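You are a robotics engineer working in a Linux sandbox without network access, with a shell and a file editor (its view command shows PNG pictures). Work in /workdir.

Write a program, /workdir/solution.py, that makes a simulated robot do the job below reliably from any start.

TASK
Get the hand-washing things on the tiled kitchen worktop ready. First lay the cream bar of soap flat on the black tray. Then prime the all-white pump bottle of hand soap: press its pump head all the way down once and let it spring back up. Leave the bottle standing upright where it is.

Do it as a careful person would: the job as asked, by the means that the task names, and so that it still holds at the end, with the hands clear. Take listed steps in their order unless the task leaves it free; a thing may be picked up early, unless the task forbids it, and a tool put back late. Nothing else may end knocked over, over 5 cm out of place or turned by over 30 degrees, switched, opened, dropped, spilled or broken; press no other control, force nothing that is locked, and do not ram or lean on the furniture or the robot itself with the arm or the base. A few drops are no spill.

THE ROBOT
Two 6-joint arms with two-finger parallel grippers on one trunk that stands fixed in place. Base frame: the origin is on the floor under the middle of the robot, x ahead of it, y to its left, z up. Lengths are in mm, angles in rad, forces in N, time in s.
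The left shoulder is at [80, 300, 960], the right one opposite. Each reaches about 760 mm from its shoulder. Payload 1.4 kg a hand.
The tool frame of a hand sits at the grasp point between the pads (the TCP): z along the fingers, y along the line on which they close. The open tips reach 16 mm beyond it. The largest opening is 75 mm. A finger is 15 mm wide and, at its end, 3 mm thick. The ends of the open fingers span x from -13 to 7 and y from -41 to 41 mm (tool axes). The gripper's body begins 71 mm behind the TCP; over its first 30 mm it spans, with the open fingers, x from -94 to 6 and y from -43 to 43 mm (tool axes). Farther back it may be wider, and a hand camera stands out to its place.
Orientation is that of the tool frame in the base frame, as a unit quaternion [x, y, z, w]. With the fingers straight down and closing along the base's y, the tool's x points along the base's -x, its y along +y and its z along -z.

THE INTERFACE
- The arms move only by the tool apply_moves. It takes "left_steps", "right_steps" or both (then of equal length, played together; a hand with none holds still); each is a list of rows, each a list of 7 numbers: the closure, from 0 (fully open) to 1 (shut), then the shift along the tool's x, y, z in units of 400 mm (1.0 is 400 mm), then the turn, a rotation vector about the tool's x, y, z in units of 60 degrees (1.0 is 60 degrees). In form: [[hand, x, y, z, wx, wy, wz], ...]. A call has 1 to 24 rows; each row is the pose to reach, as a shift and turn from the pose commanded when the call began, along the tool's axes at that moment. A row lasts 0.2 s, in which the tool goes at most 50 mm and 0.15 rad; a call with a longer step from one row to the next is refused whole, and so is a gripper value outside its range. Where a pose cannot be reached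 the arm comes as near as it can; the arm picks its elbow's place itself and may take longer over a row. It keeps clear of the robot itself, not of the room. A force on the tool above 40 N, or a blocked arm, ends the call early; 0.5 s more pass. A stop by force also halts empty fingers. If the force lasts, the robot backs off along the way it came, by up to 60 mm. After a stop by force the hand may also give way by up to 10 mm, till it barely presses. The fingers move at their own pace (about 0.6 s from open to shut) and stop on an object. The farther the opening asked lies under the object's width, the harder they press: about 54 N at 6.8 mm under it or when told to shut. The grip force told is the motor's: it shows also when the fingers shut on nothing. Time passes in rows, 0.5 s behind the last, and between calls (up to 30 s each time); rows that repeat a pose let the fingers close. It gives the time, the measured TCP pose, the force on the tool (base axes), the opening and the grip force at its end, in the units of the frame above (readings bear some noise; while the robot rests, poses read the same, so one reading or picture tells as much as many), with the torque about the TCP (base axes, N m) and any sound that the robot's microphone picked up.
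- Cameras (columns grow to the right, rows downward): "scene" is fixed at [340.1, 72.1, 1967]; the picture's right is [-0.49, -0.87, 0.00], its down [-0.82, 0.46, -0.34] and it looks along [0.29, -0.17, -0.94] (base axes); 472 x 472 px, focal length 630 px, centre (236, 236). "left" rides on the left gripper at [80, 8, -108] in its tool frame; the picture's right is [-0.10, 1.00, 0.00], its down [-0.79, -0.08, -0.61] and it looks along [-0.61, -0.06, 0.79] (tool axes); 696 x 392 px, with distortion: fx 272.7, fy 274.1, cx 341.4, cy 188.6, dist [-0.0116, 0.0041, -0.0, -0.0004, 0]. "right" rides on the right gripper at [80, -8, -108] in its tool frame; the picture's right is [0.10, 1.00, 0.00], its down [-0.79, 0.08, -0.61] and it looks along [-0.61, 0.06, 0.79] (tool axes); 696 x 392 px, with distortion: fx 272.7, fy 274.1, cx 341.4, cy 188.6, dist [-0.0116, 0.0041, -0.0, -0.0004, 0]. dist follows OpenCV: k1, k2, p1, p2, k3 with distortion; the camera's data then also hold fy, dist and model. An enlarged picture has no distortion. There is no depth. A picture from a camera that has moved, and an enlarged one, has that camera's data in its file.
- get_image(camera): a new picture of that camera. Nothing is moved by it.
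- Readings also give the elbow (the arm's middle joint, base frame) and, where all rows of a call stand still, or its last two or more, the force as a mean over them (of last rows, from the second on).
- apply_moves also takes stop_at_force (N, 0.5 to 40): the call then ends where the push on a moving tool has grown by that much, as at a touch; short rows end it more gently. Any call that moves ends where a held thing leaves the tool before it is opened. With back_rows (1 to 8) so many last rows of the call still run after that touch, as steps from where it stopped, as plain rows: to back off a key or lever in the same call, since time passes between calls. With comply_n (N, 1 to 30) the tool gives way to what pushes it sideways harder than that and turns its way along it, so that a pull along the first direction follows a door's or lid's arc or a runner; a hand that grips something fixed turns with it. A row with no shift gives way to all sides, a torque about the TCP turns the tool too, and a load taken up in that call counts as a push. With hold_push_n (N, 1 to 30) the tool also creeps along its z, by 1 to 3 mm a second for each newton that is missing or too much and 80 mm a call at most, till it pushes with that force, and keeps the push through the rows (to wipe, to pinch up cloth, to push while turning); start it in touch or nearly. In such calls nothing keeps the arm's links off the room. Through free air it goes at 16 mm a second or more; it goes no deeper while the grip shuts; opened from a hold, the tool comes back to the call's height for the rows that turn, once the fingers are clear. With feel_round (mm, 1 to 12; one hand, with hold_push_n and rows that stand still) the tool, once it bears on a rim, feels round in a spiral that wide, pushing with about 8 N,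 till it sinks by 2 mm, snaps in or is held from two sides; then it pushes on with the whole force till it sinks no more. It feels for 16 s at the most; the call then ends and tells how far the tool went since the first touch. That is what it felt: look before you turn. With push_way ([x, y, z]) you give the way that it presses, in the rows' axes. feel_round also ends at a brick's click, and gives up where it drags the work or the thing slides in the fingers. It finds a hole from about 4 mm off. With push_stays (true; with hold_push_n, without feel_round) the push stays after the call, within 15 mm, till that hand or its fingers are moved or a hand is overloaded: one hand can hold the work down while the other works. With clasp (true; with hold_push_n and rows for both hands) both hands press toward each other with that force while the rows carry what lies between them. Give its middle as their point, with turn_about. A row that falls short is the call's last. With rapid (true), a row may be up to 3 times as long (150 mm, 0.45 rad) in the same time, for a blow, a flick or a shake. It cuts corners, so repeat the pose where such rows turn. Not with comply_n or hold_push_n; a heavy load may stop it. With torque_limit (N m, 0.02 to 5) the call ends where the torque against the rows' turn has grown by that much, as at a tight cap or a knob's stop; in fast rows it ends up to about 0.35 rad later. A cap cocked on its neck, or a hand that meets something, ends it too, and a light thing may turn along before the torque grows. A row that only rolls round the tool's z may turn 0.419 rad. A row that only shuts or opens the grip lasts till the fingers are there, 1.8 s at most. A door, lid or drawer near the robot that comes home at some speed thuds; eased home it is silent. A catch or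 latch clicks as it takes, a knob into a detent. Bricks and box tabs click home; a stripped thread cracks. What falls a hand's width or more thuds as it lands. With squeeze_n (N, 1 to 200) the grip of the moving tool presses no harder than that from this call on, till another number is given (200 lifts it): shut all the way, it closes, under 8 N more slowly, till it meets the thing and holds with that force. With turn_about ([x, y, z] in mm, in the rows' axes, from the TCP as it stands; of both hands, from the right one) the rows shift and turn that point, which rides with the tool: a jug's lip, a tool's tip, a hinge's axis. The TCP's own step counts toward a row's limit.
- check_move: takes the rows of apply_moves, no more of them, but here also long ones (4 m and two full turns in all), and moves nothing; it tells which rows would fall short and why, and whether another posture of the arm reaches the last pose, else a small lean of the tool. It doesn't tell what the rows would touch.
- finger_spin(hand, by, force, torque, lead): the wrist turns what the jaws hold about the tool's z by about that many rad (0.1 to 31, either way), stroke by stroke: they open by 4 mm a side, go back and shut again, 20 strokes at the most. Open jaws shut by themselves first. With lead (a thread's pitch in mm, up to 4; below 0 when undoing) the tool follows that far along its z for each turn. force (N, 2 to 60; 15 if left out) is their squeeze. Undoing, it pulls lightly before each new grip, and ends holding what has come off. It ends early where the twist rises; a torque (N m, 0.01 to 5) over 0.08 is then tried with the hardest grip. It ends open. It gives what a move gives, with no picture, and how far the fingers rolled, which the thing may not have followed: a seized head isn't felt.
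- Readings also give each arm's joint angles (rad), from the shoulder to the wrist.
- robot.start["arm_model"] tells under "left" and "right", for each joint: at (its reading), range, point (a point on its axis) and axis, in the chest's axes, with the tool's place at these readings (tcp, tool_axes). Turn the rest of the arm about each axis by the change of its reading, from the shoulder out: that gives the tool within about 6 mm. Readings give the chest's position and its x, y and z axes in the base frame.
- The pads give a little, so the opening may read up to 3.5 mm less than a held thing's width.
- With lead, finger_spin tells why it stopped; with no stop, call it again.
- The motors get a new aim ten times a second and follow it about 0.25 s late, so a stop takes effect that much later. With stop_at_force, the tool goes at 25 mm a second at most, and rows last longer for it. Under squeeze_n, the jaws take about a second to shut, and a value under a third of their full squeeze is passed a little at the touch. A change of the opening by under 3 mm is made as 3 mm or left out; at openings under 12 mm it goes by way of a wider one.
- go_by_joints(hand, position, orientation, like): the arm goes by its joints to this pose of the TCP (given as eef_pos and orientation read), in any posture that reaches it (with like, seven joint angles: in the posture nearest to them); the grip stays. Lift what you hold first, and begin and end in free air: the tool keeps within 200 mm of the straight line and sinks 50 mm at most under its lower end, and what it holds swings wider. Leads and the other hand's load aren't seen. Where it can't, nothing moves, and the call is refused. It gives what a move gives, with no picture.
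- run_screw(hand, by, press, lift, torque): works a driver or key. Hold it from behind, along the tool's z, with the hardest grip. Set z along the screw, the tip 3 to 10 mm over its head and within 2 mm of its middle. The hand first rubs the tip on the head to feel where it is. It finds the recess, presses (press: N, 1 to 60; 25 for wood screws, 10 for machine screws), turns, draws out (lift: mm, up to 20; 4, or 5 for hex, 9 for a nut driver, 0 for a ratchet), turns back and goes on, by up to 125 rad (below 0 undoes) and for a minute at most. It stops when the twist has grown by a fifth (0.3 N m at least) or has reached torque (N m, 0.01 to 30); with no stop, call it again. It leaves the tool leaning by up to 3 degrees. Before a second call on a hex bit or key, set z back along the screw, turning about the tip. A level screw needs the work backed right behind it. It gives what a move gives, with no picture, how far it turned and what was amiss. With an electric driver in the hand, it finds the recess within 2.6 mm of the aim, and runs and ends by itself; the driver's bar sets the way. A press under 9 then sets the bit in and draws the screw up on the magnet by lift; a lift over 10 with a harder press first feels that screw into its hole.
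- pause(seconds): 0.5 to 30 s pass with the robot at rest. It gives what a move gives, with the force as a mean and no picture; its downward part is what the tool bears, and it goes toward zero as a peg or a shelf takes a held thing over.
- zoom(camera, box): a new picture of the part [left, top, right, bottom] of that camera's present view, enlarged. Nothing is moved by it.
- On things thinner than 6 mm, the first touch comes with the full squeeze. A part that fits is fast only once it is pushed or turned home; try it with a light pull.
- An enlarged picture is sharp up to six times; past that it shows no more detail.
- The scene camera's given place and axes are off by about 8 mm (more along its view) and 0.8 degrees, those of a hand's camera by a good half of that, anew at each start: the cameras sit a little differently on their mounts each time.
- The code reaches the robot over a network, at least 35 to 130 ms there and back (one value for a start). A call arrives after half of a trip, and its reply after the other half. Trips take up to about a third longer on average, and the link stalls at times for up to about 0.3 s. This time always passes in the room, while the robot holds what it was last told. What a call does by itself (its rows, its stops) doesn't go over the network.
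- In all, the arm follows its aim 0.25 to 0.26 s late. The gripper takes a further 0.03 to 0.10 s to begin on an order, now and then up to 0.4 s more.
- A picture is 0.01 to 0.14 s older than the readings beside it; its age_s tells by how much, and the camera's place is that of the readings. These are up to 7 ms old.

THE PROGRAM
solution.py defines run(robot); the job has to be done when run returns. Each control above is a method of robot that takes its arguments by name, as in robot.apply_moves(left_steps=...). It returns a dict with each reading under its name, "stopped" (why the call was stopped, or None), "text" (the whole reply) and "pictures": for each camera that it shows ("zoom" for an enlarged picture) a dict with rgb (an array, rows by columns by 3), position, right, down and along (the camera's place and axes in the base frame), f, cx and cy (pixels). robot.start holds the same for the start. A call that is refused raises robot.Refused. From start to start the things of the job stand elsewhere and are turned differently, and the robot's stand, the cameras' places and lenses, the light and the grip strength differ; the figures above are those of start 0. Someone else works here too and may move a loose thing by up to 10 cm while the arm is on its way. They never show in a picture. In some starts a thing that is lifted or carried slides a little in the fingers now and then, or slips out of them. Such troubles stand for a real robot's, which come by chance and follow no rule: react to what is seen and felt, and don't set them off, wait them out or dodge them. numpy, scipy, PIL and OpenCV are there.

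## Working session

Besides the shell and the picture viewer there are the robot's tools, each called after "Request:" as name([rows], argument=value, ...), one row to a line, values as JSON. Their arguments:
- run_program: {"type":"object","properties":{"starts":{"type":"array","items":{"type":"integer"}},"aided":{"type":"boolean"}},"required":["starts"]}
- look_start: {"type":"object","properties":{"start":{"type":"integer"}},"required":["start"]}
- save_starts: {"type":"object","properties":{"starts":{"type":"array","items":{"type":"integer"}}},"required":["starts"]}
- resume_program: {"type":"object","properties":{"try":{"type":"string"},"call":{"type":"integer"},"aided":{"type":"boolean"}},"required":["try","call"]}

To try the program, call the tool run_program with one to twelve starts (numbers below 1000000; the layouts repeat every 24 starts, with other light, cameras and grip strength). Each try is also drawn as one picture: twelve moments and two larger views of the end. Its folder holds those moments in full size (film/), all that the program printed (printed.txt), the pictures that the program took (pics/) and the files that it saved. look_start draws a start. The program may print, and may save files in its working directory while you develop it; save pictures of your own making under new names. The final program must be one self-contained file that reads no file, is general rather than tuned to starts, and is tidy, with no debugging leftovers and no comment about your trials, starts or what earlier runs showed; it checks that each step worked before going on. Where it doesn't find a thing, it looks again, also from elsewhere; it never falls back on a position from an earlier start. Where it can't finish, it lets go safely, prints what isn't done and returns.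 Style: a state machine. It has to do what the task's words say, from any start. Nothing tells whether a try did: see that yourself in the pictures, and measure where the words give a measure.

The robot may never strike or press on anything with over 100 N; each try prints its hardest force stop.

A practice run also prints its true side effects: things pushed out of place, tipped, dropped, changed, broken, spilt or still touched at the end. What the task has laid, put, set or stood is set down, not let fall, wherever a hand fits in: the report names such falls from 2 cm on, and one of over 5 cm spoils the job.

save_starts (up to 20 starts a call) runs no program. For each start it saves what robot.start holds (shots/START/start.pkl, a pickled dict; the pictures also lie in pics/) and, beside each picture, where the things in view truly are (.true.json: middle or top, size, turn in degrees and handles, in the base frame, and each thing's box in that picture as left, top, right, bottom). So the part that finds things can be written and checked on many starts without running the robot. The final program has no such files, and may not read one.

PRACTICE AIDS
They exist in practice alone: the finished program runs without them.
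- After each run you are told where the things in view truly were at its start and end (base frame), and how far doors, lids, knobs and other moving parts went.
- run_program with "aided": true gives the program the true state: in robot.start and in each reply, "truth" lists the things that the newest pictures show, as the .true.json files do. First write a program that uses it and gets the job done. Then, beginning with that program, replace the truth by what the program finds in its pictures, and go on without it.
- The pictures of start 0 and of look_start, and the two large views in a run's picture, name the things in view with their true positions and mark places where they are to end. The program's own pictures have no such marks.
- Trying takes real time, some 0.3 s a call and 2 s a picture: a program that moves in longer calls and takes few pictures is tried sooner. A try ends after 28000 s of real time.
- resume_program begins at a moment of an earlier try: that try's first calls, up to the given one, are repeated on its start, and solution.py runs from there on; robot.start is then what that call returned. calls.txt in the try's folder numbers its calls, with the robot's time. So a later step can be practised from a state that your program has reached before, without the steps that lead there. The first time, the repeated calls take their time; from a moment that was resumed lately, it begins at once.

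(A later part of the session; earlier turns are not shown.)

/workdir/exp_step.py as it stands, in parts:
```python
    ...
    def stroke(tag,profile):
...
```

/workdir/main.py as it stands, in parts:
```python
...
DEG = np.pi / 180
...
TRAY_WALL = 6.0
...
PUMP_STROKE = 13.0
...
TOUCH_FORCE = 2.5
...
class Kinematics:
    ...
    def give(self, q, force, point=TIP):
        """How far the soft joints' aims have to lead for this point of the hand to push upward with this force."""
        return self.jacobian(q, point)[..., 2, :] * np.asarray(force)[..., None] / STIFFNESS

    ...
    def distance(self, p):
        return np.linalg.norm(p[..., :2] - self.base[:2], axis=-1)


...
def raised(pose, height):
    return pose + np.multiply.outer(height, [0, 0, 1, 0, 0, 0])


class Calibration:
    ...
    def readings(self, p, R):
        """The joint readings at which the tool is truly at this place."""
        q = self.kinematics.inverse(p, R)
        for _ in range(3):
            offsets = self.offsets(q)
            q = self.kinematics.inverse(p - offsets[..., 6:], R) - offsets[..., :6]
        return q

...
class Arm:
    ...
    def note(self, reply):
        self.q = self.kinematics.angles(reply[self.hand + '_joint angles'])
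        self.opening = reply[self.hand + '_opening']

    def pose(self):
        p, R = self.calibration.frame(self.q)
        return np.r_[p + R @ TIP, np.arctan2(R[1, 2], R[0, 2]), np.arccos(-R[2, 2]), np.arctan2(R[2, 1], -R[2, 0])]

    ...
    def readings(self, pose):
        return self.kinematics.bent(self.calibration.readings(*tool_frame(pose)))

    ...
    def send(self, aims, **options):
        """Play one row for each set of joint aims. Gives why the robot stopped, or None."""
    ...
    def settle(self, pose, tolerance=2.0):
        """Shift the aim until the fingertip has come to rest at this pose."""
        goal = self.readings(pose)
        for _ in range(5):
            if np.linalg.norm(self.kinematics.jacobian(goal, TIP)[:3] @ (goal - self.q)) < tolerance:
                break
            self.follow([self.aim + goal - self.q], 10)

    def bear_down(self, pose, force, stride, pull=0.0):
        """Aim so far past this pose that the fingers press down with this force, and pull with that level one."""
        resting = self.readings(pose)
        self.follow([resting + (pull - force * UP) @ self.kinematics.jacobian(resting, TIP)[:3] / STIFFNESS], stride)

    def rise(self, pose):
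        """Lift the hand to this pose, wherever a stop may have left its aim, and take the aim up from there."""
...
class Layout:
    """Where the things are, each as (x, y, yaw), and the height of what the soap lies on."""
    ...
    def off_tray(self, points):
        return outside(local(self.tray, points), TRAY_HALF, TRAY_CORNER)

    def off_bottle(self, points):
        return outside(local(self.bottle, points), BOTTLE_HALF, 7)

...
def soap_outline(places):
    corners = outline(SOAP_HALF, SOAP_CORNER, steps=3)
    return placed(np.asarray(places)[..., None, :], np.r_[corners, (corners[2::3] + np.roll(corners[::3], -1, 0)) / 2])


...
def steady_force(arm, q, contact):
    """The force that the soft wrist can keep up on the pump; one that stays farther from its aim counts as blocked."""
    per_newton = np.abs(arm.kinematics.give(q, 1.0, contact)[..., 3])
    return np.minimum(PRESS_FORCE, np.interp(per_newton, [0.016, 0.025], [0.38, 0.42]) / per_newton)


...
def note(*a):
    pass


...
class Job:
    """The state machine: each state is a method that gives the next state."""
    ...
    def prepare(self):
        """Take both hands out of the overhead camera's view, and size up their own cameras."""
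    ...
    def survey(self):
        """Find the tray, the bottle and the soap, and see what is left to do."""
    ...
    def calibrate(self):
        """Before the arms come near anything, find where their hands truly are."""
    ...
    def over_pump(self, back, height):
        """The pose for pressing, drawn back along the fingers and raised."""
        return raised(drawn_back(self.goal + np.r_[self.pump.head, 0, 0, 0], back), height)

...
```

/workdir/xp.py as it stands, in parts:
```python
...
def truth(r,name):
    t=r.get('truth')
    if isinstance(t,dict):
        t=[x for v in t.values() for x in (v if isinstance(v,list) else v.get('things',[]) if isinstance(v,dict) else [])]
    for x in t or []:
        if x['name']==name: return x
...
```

Request:
run_program(starts=[7212,7213,7214,7215,7216,7217,7218,7219,7220,7221,7222,7223])

```text
start 7212: the program ran to its end; ended at 179 s after 157 calls; force stops 0; side effects: none; picture: runs/075_start7212/film.png
truly, at the start (base frame, mm): bar of soap middle [632.0, 170.0, 892.0], turned 79.0 degrees; hand soap pump middle [668.0, -139.0, 1050.0], slid to -0.0 (shut 0.0, open 13.0); left burner knob middle [507.0, -430.0, 780.0], turned to 0.0 degrees (shut 0.0, open 150.0); rear burner knob middle [507.0, -430.0, 700.0], turned to 0.0 degrees (shut 0.0, open 150.0); lacquer tray middle [685.0, -177.0, 889.0], turned 114.0 degrees; hand soap bottle middle [665.0, -131.0, 957.0], turned 24.0 degrees; chopstick drawer middle [702.0, -61.0, 767.0], slid to 0.0 (shut 0.0, open 400.0); right sink cupboard door middle [523.0, 448.0, 505.0], turned to 0.0 degrees (shut 0.0, open 100.0); fish grill drawer middle [602.0, -655.0, 704.0], slid to 0.0 (shut 0.0, open 320.0)
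truly, at the end (base frame, mm): bar of soap middle [682.0, -225.0, 897.0], turned 38.0 degrees; tea tray top [685.0, -177.0, 885.0], turned 114.0 degrees; hand soap pump middle [669.0, -139.0, 1050.0], slid to -0.0 (shut 0.0, open 13.0); left burner knob middle [507.0, -430.0, 780.0], turned to 0.0 degrees (shut 0.0, open 150.0); rear burner knob middle [507.0, -430.0, 700.0], turned to 0.0 degrees (shut 0.0, open 150.0); hand soap bottle middle [665.0, -131.0, 957.0], turned 24.0 degrees; lacquer tray middle [685.0, -177.0, 889.0], turned 114.0 degrees
truly, parts that move: hand soap pump slides from 0 (shut) to 13 (open) mm: -0 at the start, -0 to 2.2 on the way, -0 at the end; left burner knob turns from 0 (shut) to 150 (open) degrees: 0 at the start, 0 to 0 on the way, 0 at the end; rear burner knob turns from 0 (shut) to 150 (open) degrees: 0 at the start, 0 to 0 on the way, 0 at the end; chopstick drawer slides from 0 (shut) to 400 (open) mm: 0 at the start, 0 to 0 on the way, 0 at the end; right sink cupboard door turns from 0 (shut) to 100 (open) degrees: 0 at the start, 0 to 0 on the way, 0 at the end; fish grill drawer slides from 0 (shut) to 320 (open) mm: 0 at the start, 0 to 0 on the way, 0 at the end

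start 7213: the program ran to its end; ended at 176 s after 146 calls; force stops 0; side effects: none; picture: runs/075_start7213/film.png
truly, at the start (base frame, mm): bar of soap middle [658.0, 71.0, 892.0], turned 37.0 degrees; tea tray top [687.0, -121.0, 885.0], turned -180.0 degrees; hand soap pump middle [645.0, -121.0, 1050.0], slid to -0.0 (shut 0.0, open 13.0); left burner knob middle [507.0, -430.0, 780.0], turned to 0.0 degrees (shut 0.0, open 150.0); rear burner knob middle [507.0, -430.0, 700.0], turned to 0.0 degrees (shut 0.0, open 150.0); hand soap bottle middle [637.0, -121.0, 957.0], turned 90.0 degrees; lacquer tray middle [687.0, -121.0, 889.0], turned -180.0 degrees; chopstick drawer middle [702.0, -61.0, 767.0], slid to 0.0 (shut 0.0, open 400.0); right sink cupboard door middle [523.0, 448.0, 505.0], turned to 0.0 degrees (shut 0.0, open 100.0)
truly, at the end (base frame, mm): bar of soap middle [596.0, -66.0, 897.0], turned 7.0 degrees; tea tray top [687.0, -121.0, 885.0], turned -180.0 degrees; hand soap pump middle [645.0, -121.0, 1050.0], slid to -0.0 (shut 0.0, open 13.0); left burner knob middle [507.0, -430.0, 780.0], turned to 0.0 degrees (shut 0.0, open 150.0); rear burner knob middle [507.0, -430.0, 700.0], turned to 0.0 degrees (shut 0.0, open 150.0); hand soap bottle middle [637.0, -121.0, 957.0], turned 90.0 degrees; lacquer tray middle [687.0, -121.0, 889.0], turned -180.0 degrees
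truly, parts that move: hand soap pump slides from 0 (shut) to 13 (open) mm: -0 at the start, -0 to 1.8 on the way, -0 at the end; left burner knob turns from 0 (shut) to 150 (open) degrees: 0 at the start, 0 to 0 on the way, 0 at the end; rear burner knob turns from 0 (shut) to 150 (open) degrees: 0 at the start, 0 to 0 on the way, 0 at the end; chopstick drawer slides from 0 (shut) to 400 (open) mm: 0 at the start, 0 to 0 on the way, 0 at the end; right sink cupboard door turns from 0 (shut) to 100 (open) degrees: 0 at the start, 0 to 0 on the way, 0 at the end; fish grill drawer slides from 0 (shut) to 320 (open) mm: 0 at the start, 0 to 0 on the way, 0 at the end

start 7214: the program ran to its end; ended at 170 s after 141 calls; force stops 0; side effects: none; picture: runs/075_start7214/film.png
truly, at the start (base frame, mm): bar of soap middle [765.0, 109.0, 892.0], turned -111.0 degrees; tea tray top [699.0, -100.0, 885.0], turned -10.0 degrees; hand soap pump middle [740.0, -107.0, 1050.0], slid to -0.0 (shut 0.0, open 13.0); left burner knob middle [507.0, -430.0, 780.0], turned to 0.0 degrees (shut 0.0, open 150.0); rear burner knob middle [507.0, -430.0, 700.0], turned to 0.0 degrees (shut 0.0, open 150.0); lacquer tray middle [699.0, -100.0, 889.0], turned -10.0 degrees; chopstick drawer middle [702.0, -61.0, 767.0], slid to 0.0 (shut 0.0, open 400.0); hand soap bottle middle [748.0, -108.0, 957.0], turned -100.0 degrees; right sink cupboard door middle [523.0, 448.0, 505.0], turned to 0.0 degrees (shut 0.0, open 100.0); fish grill drawer middle [602.0, -655.0, 704.0], slid to 0.0 (shut 0.0, open 320.0)
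truly, at the end (base frame, mm): bar of soap middle [644.0, -41.0, 897.0], turned 166.0 degrees; tea tray top [699.0, -100.0, 885.0], turned -10.0 degrees; hand soap pump middle [740.0, -107.0, 1050.0], slid to -0.0 (shut 0.0, open 13.0); left burner knob middle [507.0, -430.0, 780.0], turned to 0.0 degrees (shut 0.0, open 150.0); rear burner knob middle [507.0, -430.0, 700.0], turned to 0.0 degrees (shut 0.0, open 150.0); lacquer tray middle [699.0, -100.0, 889.0], turned -10.0 degrees
truly, parts that move: hand soap pump slides from 0 (shut) to 13 (open) mm: -0 at the start, -0 to 1.9 on the way, -0 at the end; left burner knob turns from 0 (shut) to 150 (open) degrees: 0 at the start, 0 to 0 on the way, 0 at the end; rear burner knob turns from 0 (shut) to 150 (open) degrees: 0 at the start, 0 to 0 on the way, 0 at the end; chopstick drawer slides from 0 (shut) to 400 (open) mm: 0 at the start, 0 to 0 on the way, 0 at the end; right sink cupboard door turns from 0 (shut) to 100 (open) degrees: 0 at the start, 0 to 0 on the way, 0 at the end; fish grill drawer slides from 0 (shut) to 320 (open) mm: 0 at the start, 0 to 0 on the way, 0 at the end

start 7215: the program ran to its end; ended at 170 s after 151 calls; force stops 0; side effects: none; picture: runs/075_start7215/film.png
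truly, at the start (base frame, mm): bar of soap middle [587.0, 75.0, 892.0], turned 114.0 degrees; tea tray top [742.0, -166.0, 885.0], turned 110.0 degrees; hand soap pump middle [728.0, -127.0, 1050.0], slid to -0.0 (shut 0.0, open 13.0); left burner knob middle [507.0, -480.0, 780.0], turned to -0.0 degrees (shut 0.0, open 150.0); rear burner knob middle [507.0, -480.0, 700.0], turned to -0.0 degrees (shut 0.0, open 150.0); lacquer tray middle [742.0, -166.0, 889.0], turned 110.0 degrees; chopstick drawer middle [702.0, -111.0, 767.0], slid to 0.0 (shut 0.0, open 400.0); hand soap bottle middle [725.0, -119.0, 957.0], turned 20.0 degrees; right sink cupboard door middle [523.0, 398.0, 505.0], turned to 0.0 degrees (shut 0.0, open 100.0)
truly, at the end (base frame, mm): bar of soap middle [731.0, -219.0, 897.0], turned -166.0 degrees; tea tray top [742.0, -166.0, 885.0], turned 110.0 degrees; hand soap pump middle [728.0, -127.0, 1050.0], slid to -0.0 (shut 0.0, open 13.0); left burner knob middle [507.0, -480.0, 780.0], turned to -0.0 degrees (shut 0.0, open 150.0); rear burner knob middle [507.0, -480.0, 700.0], turned to -0.0 degrees (shut 0.0, open 150.0); hand soap bottle middle [725.0, -119.0, 957.0], turned 20.0 degrees; lacquer tray middle [742.0, -166.0, 889.0], turned 110.0 degrees
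truly, parts that move: hand soap pump slides from 0 (shut) to 13 (open) mm: -0 at the start, -0 to 1.8 on the way, -0 at the end; left burner knob turns from 0 (shut) to 150 (open) degrees: -0 at the start, -0 to -0 on the way, -0 at the end; rear burner knob turns from 0 (shut) to 150 (open) degrees: -0 at the start, -0 to -0 on the way, -0 at the end; chopstick drawer slides from 0 (shut) to 400 (open) mm: 0 at the start, 0 to 0 on the way, 0 at the end; right sink cupboard door turns from 0 (shut) to 100 (open) degrees: 0 at the start, 0 to 0 on the way, 0 at the end

start 7216: the program ran to its end; ended at 176 s after 155 calls; force stops 0; side effects: none; picture: runs/075_start7216/film.png
truly, at the start (base frame, mm): bar of soap middle [623.0, 64.0, 892.0], turned 139.0 degrees; hand soap pump middle [741.0, -199.0, 1050.0], slid to -0.0 (shut 0.0, open 13.0); left burner knob middle [507.0, -430.0, 780.0], turned to -0.0 degrees (shut 0.0, open 150.0); rear burner knob middle [507.0, -430.0, 700.0], turned to 0.0 degrees (shut 0.0, open 150.0); lacquer tray middle [739.0, -241.0, 889.0], turned 87.0 degrees; hand soap bottle middle [742.0, -191.0, 957.0], turned -3.0 degrees; chopstick drawer middle [702.0, -61.0, 767.0], slid to 0.0 (shut 0.0, open 400.0); right sink cupboard door middle [523.0, 448.0, 505.0], turned to 0.0 degrees (shut 0.0, open 100.0); fish grill drawer middle [602.0, -655.0, 704.0], slid to 0.0 (shut 0.0, open 320.0)
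truly, at the end (base frame, mm): bar of soap middle [711.0, -287.0, 897.0], turned 179.0 degrees; tea tray top [739.0, -241.0, 885.0], turned 87.0 degrees; hand soap pump middle [741.0, -199.0, 1050.0], slid to -0.0 (shut 0.0, open 13.0); left burner knob middle [507.0, -430.0, 780.0], turned to -0.0 degrees (shut 0.0, open 150.0); rear burner knob middle [507.0, -430.0, 700.0], turned to 0.0 degrees (shut 0.0, open 150.0); lacquer tray middle [739.0, -241.0, 889.0], turned 87.0 degrees; hand soap bottle middle [741.0, -191.0, 957.0], turned -3.0 degrees
truly, parts that move: hand soap pump slides from 0 (shut) to 13 (open) mm: -0 at the start, -0 to 1.8 on the way, -0 at the end; left burner knob turns from 0 (shut) to 150 (open) degrees: -0 at the start, -0 to -0 on the way, -0 at the end; rear burner knob turns from 0 (shut) to 150 (open) degrees: 0 at the start, 0 to 0 on the way, 0 at the end; chopstick drawer slides from 0 (shut) to 400 (open) mm: 0 at the start, 0 to 0 on the way, 0 at the end; right sink cupboard door turns from 0 (shut) to 100 (open) degrees: 0 at the start, 0 to 0 on the way, 0 at the end; fish grill drawer slides from 0 (shut) to 320 (open) mm: 0 at the start, 0 to 0 on the way, 0 at the end

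start 7217: the program ran to its end; ended at 169 s after 135 calls; force stops 0; side effects: none; picture: runs/075_start7217/film.png
truly, at the start (base frame, mm): bar of soap middle [576.0, 88.0, 892.0], turned 91.0 degrees; tea tray top [783.0, -122.0, 885.0], turned -117.0 degrees; hand soap pump middle [764.0, -159.0, 1050.0], slid to -0.0 (shut 0.0, open 13.0); left burner knob middle [507.0, -480.0, 780.0], turned to 0.0 degrees (shut 0.0, open 150.0); rear burner knob middle [507.0, -480.0, 700.0], turned to -0.0 degrees (shut 0.0, open 150.0); chopstick drawer middle [702.0, -111.0, 767.0], slid to 0.0 (shut 0.0, open 400.0); hand soap bottle middle [760.0, -166.0, 957.0], turned 153.0 degrees; right sink cupboard door middle [523.0, 398.0, 505.0], turned to 0.0 degrees (shut 0.0, open 100.0); lacquer tray middle [783.0, -122.0, 889.0], turned -117.0 degrees
truly, at the end (base frame, mm): bar of soap middle [693.0, -193.0, 897.0], turned 148.0 degrees; tea tray top [783.0, -122.0, 885.0], turned -117.0 degrees; hand soap pump middle [764.0, -159.0, 1050.0], slid to -0.0 (shut 0.0, open 13.0); left burner knob middle [507.0, -480.0, 780.0], turned to 0.0 degrees (shut 0.0, open 150.0); rear burner knob middle [507.0, -480.0, 700.0], turned to -0.0 degrees (shut 0.0, open 150.0); hand soap bottle middle [760.0, -167.0, 957.0], turned 152.0 degrees
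truly, parts that move: hand soap pump slides from 0 (shut) to 13 (open) mm: -0 at the start, -0 to 1 on the way, -0 at the end; left burner knob turns from 0 (shut) to 150 (open) degrees: 0 at the start, 0 to 0 on the way, 0 at the end; rear burner knob turns from 0 (shut) to 150 (open) degrees: -0 at the start, -0 to -0 on the way, -0 at the end; chopstick drawer slides from 0 (shut) to 400 (open) mm: 0 at the start, 0 to 0 on the way, 0 at the end; right sink cupboard door turns from 0 (shut) to 100 (open) degrees: 0 at the start, 0 to 0 on the way, 0 at the end

start 7218: the program ran to its end; ended at 215 s after 185 calls; force stops 0; side effects: none; picture: runs/075_start7218/film.png
truly, at the start (base frame, mm): bar of soap middle [627.0, -74.0, 892.0], turned -48.0 degrees; tea tray top [653.0, -277.0, 886.0], turned -177.0 degrees; hand soap pump middle [612.0, -279.0, 1051.0], slid to -0.0 (shut 0.0, open 13.0); left burner knob middle [507.0, -430.0, 780.0], turned to 0.0 degrees (shut 0.0, open 150.0); hand soap bottle middle [603.0, -280.0, 958.0], turned 93.0 degrees; rear burner knob middle [507.0, -430.0, 700.0], turned to -0.0 degrees (shut 0.0, open 150.0); lacquer tray middle [653.0, -277.0, 890.0], turned -177.0 degrees; chopstick drawer middle [702.0, -61.0, 767.0], slid to 0.0 (shut 0.0, open 400.0); right sink cupboard door middle [523.0, 448.0, 505.0], turned to 0.0 degrees (shut 0.0, open 100.0); fish grill drawer middle [602.0, -655.0, 704.0], slid to 0.0 (shut 0.0, open 320.0)
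truly, at the end (base frame, mm): bar of soap middle [560.0, -224.0, 898.0], turned -3.0 degrees; tea tray top [653.0, -277.0, 886.0], turned -177.0 degrees; hand soap pump middle [612.0, -279.0, 1051.0], slid to -0.0 (shut 0.0, open 13.0); hand soap bottle middle [603.0, -280.0, 958.0], turned 93.0 degrees; left burner knob middle [507.0, -430.0, 780.0], turned to 0.0 degrees (shut 0.0, open 150.0); lacquer tray middle [653.0, -277.0, 890.0], turned -177.0 degrees; rear burner knob middle [507.0, -430.0, 700.0], turned to -0.0 degrees (shut 0.0, open 150.0)
truly, parts that move: hand soap pump slides from 0 (shut) to 13 (open) mm: -0 at the start, -0 to 1.5 on the way, -0 at the end; left burner knob turns from 0 (shut) to 150 (open) degrees: 0 at the start, 0 to 0 on the way, 0 at the end; rear burner knob turns from 0 (shut) to 150 (open) degrees: -0 at the start, -0 to -0 on the way, -0 at the end; chopstick drawer slides from 0 (shut) to 400 (open) mm: 0 at the start, 0 to 0 on the way, 0 at the end; right sink cupboard door turns from 0 (shut) to 100 (open) degrees: 0 at the start, 0 to 0 on the way, 0 at the end; fish grill drawer slides from 0 (shut) to 320 (open) mm: 0 at the start, 0 to 0 on the way, 0 at the end
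carry: the left arm stopped in row 12 (left hand): the held thing left the tool; the commanded pose is now the measured one
carry: the soap has slid in the fingers

start 7219: the program ran to its end; ended at 122 s after 120 calls; force stops 0; side effects: none; picture: runs/075_start7219/film.png
truly, at the start (base frame, mm): bar of soap middle [681.0, 184.0, 894.0], turned -147.0 degrees; tea tray top [659.0, -89.0, 886.0], turned 153.0 degrees; hand soap pump middle [622.0, -70.0, 1051.0], slid to -0.0 (shut 0.0, open 13.0); left burner knob middle [507.0, -430.0, 780.0], turned to 0.0 degrees (shut 0.0, open 150.0); rear burner knob middle [507.0, -430.0, 700.0], turned to -0.0 degrees (shut 0.0, open 150.0); hand soap bottle middle [615.0, -67.0, 958.0], turned 63.0 degrees; lacquer tray middle [659.0, -89.0, 890.0], turned 153.0 degrees; chopstick drawer middle [702.0, -61.0, 767.0], slid to 0.0 (shut 0.0, open 400.0); right sink cupboard door middle [523.0, 448.0, 505.0], turned to 0.0 degrees (shut 0.0, open 100.0); fish grill drawer middle [602.0, -655.0, 704.0], slid to 0.0 (shut 0.0, open 320.0)
truly, at the end (base frame, mm): bar of soap middle [607.0, 0.0, 898.0], turned 166.0 degrees; tea tray top [659.0, -89.0, 886.0], turned 153.0 degrees; hand soap pump middle [622.0, -70.0, 1051.0], slid to -0.0 (shut 0.0, open 13.0); left burner knob middle [507.0, -430.0, 780.0], turned to 0.0 degrees (shut 0.0, open 150.0); rear burner knob middle [507.0, -430.0, 700.0], turned to -0.0 degrees (shut 0.0, open 150.0); hand soap bottle middle [614.0, -67.0, 958.0], turned 63.0 degrees; lacquer tray middle [659.0, -89.0, 890.0], turned 153.0 degrees
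truly, parts that move: hand soap pump slides from 0 (shut) to 13 (open) mm: -0 at the start, -0 to 1.6 on the way, -0 at the end; left burner knob turns from 0 (shut) to 150 (open) degrees: 0 at the start, 0 to 0 on the way, 0 at the end; rear burner knob turns from 0 (shut) to 150 (open) degrees: -0 at the start, -0 to -0 on the way, -0 at the end; chopstick drawer slides from 0 (shut) to 400 (open) mm: 0 at the start, 0 to 0 on the way, 0 at the end; right sink cupboard door turns from 0 (shut) to 100 (open) degrees: 0 at the start, 0 to 0 on the way, 0 at the end; fish grill drawer slides from 0 (shut) to 320 (open) mm: 0 at the start, 0 to 0 on the way, 0 at the end

start 7220: the program ran to its end; ended at 198 s after 152 calls; force stops 0; side effects: none; picture: runs/075_start7220/film.png
truly, at the start (base frame, mm): bar of soap middle [691.0, 161.0, 892.0], turned 72.0 degrees; tea tray top [709.0, -28.0, 885.0], turned 12.0 degrees; hand soap pump middle [750.0, -19.0, 1050.0], slid to -0.0 (shut 0.0, open 13.0); left burner knob middle [507.0, -430.0, 780.0], turned to 0.0 degrees (shut 0.0, open 150.0); rear burner knob middle [507.0, -430.0, 700.0], turned to 0.0 degrees (shut 0.0, open 150.0); chopstick drawer middle [702.0, -61.0, 767.0], slid to 0.0 (shut 0.0, open 400.0); lacquer tray middle [709.0, -28.0, 889.0], turned 12.0 degrees; right sink cupboard door middle [523.0, 448.0, 505.0], turned to 0.0 degrees (shut 0.0, open 100.0)
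truly, at the end (base frame, mm): bar of soap middle [624.0, -11.0, 897.0], turned 162.0 degrees; tea tray top [709.0, -28.0, 885.0], turned 12.0 degrees; hand soap pump middle [750.0, -19.0, 1050.0], slid to -0.0 (shut 0.0, open 13.0); left burner knob middle [507.0, -430.0, 780.0], turned to 0.0 degrees (shut 0.0, open 150.0); rear burner knob middle [507.0, -430.0, 700.0], turned to 0.0 degrees (shut 0.0, open 150.0)
truly, parts that move: hand soap pump slides from 0 (shut) to 13 (open) mm: -0 at the start, -0 to 1.4 on the way, -0 at the end; left burner knob turns from 0 (shut) to 150 (open) degrees: 0 at the start, 0 to 0 on the way, 0 at the end; rear burner knob turns from 0 (shut) to 150 (open) degrees: 0 at the start, 0 to 0 on the way, 0 at the end; chopstick drawer slides from 0 (shut) to 400 (open) mm: 0 at the start, 0 to 0 on the way, 0 at the end; right sink cupboard door turns from 0 (shut) to 100 (open) degrees: 0 at the start, 0 to 0 on the way, 0 at the end

start 7221: the program ran to its end; ended at 206 s after 179 calls; force stops 0; side effects: none; picture: runs/075_start7221/film.png
truly, at the start (base frame, mm): bar of soap middle [626.0, 120.0, 892.0], turned -63.0 degrees; tea tray top [633.0, -220.0, 886.0], turned -155.0 degrees; hand soap pump middle [596.0, -238.0, 1051.0], slid to -0.0 (shut 0.0, open 13.0); left burner knob middle [507.0, -430.0, 780.0], turned to -0.0 degrees (shut 0.0, open 150.0); hand soap bottle middle [588.0, -241.0, 958.0], turned 115.0 degrees; lacquer tray middle [633.0, -220.0, 890.0], turned -155.0 degrees; rear burner knob middle [507.0, -430.0, 700.0], turned to -0.0 degrees (shut 0.0, open 150.0); chopstick drawer middle [702.0, -61.0, 767.0], slid to 0.0 (shut 0.0, open 400.0); right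 sink cupboard door middle [523.0, 448.0, 505.0], turned to 0.0 degrees (shut 0.0, open 100.0); fish grill drawer middle [602.0, -655.0, 704.0], slid to 0.0 (shut 0.0, open 320.0)
truly, at the end (base frame, mm): bar of soap middle [710.0, -151.0, 897.0], turned -20.0 degrees; tea tray top [633.0, -220.0, 886.0], turned -155.0 degrees; hand soap pump middle [596.0, -238.0, 1051.0], slid to -0.0 (shut 0.0, open 13.0); hand soap bottle middle [588.0, -241.0, 958.0], turned 115.0 degrees; left burner knob middle [507.0, -430.0, 780.0], turned to -0.0 degrees (shut 0.0, open 150.0); lacquer tray middle [633.0, -220.0, 890.0], turned -155.0 degrees; rear burner knob middle [507.0, -430.0, 700.0], turned to -0.0 degrees (shut 0.0, open 150.0)
truly, parts that move: hand soap pump slides from 0 (shut) to 13 (open) mm: -0 at the start, -0 to 1.4 on the way, -0 at the end; left burner knob turns from 0 (shut) to 150 (open) degrees: -0 at the start, -0 to -0 on the way, -0 at the end; rear burner knob turns from 0 (shut) to 150 (open) degrees: -0 at the start, -0 to -0 on the way, -0 at the end; chopstick drawer slides from 0 (shut) to 400 (open) mm: 0 at the start, 0 to 0 on the way, 0 at the end; right sink cupboard door turns from 0 (shut) to 100 (open) degrees: 0 at the start, 0 to 0 on the way, 0 at the end; fish grill drawer slides from 0 (shut) to 320 (open) mm: 0 at the start, 0 to 0 on the way, 0 at the end
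pick: the soap has been moved

start 7222: the program ran to its end; ended at 169 s after 133 calls; force stops 0; side effects: none; picture: runs/075_start7222/film.png
truly, at the start (base frame, mm): bar of soap middle [688.0, 101.0, 892.0], turned -12.0 degrees; tea tray top [794.0, -136.0, 885.0], turned -77.0 degrees; hand soap pump middle [804.0, -177.0, 1050.0], slid to -0.0 (shut 0.0, open 13.0); left burner knob middle [507.0, -480.0, 780.0], turned to -0.0 degrees (shut 0.0, open 150.0); rear burner knob middle [507.0, -480.0, 700.0], turned to -0.0 degrees (shut 0.0, open 150.0); chopstick drawer middle [702.0, -111.0, 767.0], slid to 0.0 (shut 0.0, open 400.0); right sink cupboard door middle [523.0, 398.0, 505.0], turned to 0.0 degrees (shut 0.0, open 100.0); lacquer tray middle [794.0, -136.0, 889.0], turned -77.0 degrees; hand soap bottle middle [806.0, -185.0, 957.0], turned -166.0 degrees
truly, at the end (base frame, mm): bar of soap middle [758.0, -103.0, 897.0], turned 14.0 degrees; tea tray top [794.0, -136.0, 885.0], turned -77.0 degrees; hand soap pump middle [804.0, -177.0, 1050.0], slid to -0.0 (shut 0.0, open 13.0); left burner knob middle [507.0, -480.0, 780.0], turned to -0.0 degrees (shut 0.0, open 150.0); rear burner knob middle [507.0, -480.0, 700.0], turned to -0.0 degrees (shut 0.0, open 150.0)
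truly, parts that move: hand soap pump slides from 0 (shut) to 13 (open) mm: -0 at the start, -0 to 1.6 on the way, -0 at the end; left burner knob turns from 0 (shut) to 150 (open) degrees: -0 at the start, -0 to -0 on the way, -0 at the end; rear burner knob turns from 0 (shut) to 150 (open) degrees: -0 at the start, -0 to -0 on the way, -0 at the end; chopstick drawer slides from 0 (shut) to 400 (open) mm: 0 at the start, 0 to 0 on the way, 0 at the end; right sink cupboard door turns from 0 (shut) to 100 (open) degrees: 0 at the start, 0 to 0 on the way, 0 at the end

start 7223: the program ran to its end; ended at 176 s after 143 calls; force stops 0; side effects: none; picture: runs/075_start7223/film.png
truly, at the start (base frame, mm): bar of soap middle [635.0, 108.0, 892.0], turned -119.0 degrees; tea tray top [670.0, -145.0, 886.0], turned 8.0 degrees; hand soap pump middle [712.0, -139.0, 1051.0], slid to -0.0 (shut 0.0, open 13.0); left burner knob middle [507.0, -430.0, 780.0], turned to 0.0 degrees (shut 0.0, open 150.0); rear burner knob middle [507.0, -430.0, 700.0], turned to -0.0 degrees (shut 0.0, open 150.0); lacquer tray middle [670.0, -145.0, 890.0], turned 8.0 degrees; hand soap bottle middle [720.0, -138.0, 957.0], turned -82.0 degrees; chopstick drawer middle [702.0, -61.0, 767.0], slid to 0.0 (shut 0.0, open 400.0); right sink cupboard door middle [523.0, 448.0, 505.0], turned to 0.0 degrees (shut 0.0, open 100.0); fish grill drawer middle [602.0, -655.0, 704.0], slid to 0.0 (shut 0.0, open 320.0)
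truly, at the end (base frame, mm): bar of soap middle [602.0, -108.0, 898.0], turned -180.0 degrees; tea tray top [670.0, -145.0, 886.0], turned 8.0 degrees; hand soap pump middle [712.0, -139.0, 1051.0], slid to -0.0 (shut 0.0, open 13.0); left burner knob middle [507.0, -430.0, 780.0], turned to 0.0 degrees (shut 0.0, open 150.0); rear burner knob middle [507.0, -430.0, 700.0], turned to -0.0 degrees (shut 0.0, open 150.0); lacquer tray middle [670.0, -145.0, 890.0], turned 8.0 degrees; hand soap bottle middle [720.0, -138.0, 957.0], turned -82.0 degrees
truly, parts that move: hand soap pump slides from 0 (shut) to 13 (open) mm: -0 at the start, -0 to 1.5 on the way, -0 at the end; left burner knob turns from 0 (shut) to 150 (open) degrees: 0 at the start, 0 to 0 on the way, 0 at the end; rear burner knob turns from 0 (shut) to 150 (open) degrees: -0 at the start, -0 to -0 on the way, -0 at the end; chopstick drawer slides from 0 (shut) to 400 (open) mm: 0 at the start, 0 to 0 on the way, 0 at the end; right sink cupboard door turns from 0 (shut) to 100 (open) degrees: 0 at the start, 0 to 0 on the way, 0 at the end; fish grill drawer slides from 0 (shut) to 320 (open) mm: 0 at the start, 0 to 0 on the way, 0 at the end
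```

```bash
cd /workdir; cat > exp_need2.py <<'E'
"""Practice only: the pump's force law from light static holds, and the force of the program's stroke."""
import sys
sys.path.insert(0,'/workdir')
import dev,main,pickle
from main import *
def exp(robot):
    J=Job(robot); J.prepare(); J.survey(); J.calibrate(); J.survey(); J.aim(); J.touch()
    arm=J.arm; k=arm.kinematics; h=arm.hand; out={'stairs':[]}
    depth=lambda: robot.truth['hand soap pump']['now']
    def aims(touch,contact,F):
        F=np.asarray(F,float); sunk=arm.readings(raised(touch,-np.minimum(F-TOUCH_FORCE,PUMP_STROKE-1)))
        return sunk+k.give(sunk,-F,contact)
    def again(touch):
        arm.rise(raised(touch,20)); arm.settle(J.over_pump(0,18),3); J.touch()
    for rep in range(2):
        touch,contact=arm.pose(),J.pump.contact; g=abs(k.give(arm.q,1.0,contact)[3]); S=[]
        for G in np.linspace(TOUCH_FORCE*g+0.012,0.15,8):
            aim=aims(touch,contact,[G/g])[0]
            st=arm.send(arm.aim+np.outer([0.5,1,1,1],aim-arm.aim))
            if st: break
            S.append((G/g,depth(),(aim-arm.q)[3],robot.last[h+'_mean force'][2],0,g))
        out['stairs'].append(np.array(S))
        if st: arm.note(robot.pause(seconds=1))
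        else: arm.bear_down(touch,TOUCH_FORCE,20)
        again(touch)
    touch,contact=arm.pose(),J.pump.contact
    steady=float(steady_force(arm,arm.q,contact))
    st=arm.send(aims(touch,contact,np.interp(range(1,14),[0,9],[TOUCH_FORCE,steady]))); r=robot.last
    out.update(steady=steady,mean=r.get(h+'_mean force'),stop=st,dist=float(k.distance(touch)),control=0,held=0)
    pickle.dump(out,open('need.pkl','wb'))
    arm.note(robot.pause(seconds=1)); arm.rise(raised(touch,25))
def run(robot):
    dev.run(robot,exp)
E
printf "import sys\nsys.path.insert(0,'/workdir')\nimport exp_need2\ndef run(robot):\n    exp_need2.run(robot)\n" > solution.py
python3 - <<'E'
import sys; sys.path.insert(0,'/workdir')
from main import *
D={7214:((644,-41,166),(699,-100,-10),(748,-108,-100)),7215:((731,-219,-166),(742,-166,110),(725,-119,20)),7216:((711,-287,179),(739,-241,87),(741,-191,-3)),7217:((693,-193,148),(783,-122,-117),(760,-167,152)),7218:((560,-224,-3),(653,-277,-177),(603,-280,93)),7219:((607,0,166),(659,-89,153),(614,-67,63)),7220:((624,-11,162),(709,-28,12),(758,-18,102)),7221:((710,-151,-20),(633,-220,-155),(588,-241,115)),7222:((758,-103,14),(794,-136,-77),(806,-185,-166)),7223:((602,-108,-180),(670,-145,8),(720,-138,-82))}
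for s,v in D.items():
    soap,tray,bottle=(np.array(x)*[1,1,DEG] for x in v); L=Layout(tray,bottle); e=soap_outline(soap)
    print(s,'inside the wall %.0f mm, from bottle %.0f mm'%(-L.off_tray(e).max()-TRAY_WALL,L.off_bottle(e).min()))
E
grep -il 'blocked' runs/07[45]_*/calls.txt; tail -12 runs/075_start7222/calls.txt | cut -c1-150
```

```text
7214 inside the wall 20 mm, from bottle 54 mm
7215 inside the wall 27 mm, from bottle 48 mm
7216 inside the wall 30 mm, from bottle 47 mm
7217 inside the wall 7 mm, from bottle 7 mm
7218 inside the wall 9 mm, from bottle 6 mm
7219 inside the wall 9 mm, from bottle 13 mm
7220 inside the wall 24 mm, from bottle 66 mm
7221 inside the wall 6 mm, from bottle 87 mm
7222 inside the wall 29 mm, from bottle 42 mm
7223 inside the wall 20 mm, from bottle 53 mm
122 156.3 s apply_moves
123 161.1 s apply_moves
124 165.1 s apply_moves
125 166.0 s go_by_joints
126 166.2 s get_image
127 166.8 s zoom
128 166.9 s zoom
129 167.3 s zoom
130 167.7 s zoom
131 168.0 s zoom
132 168.3 s zoom
133 168.7 s zoom
```

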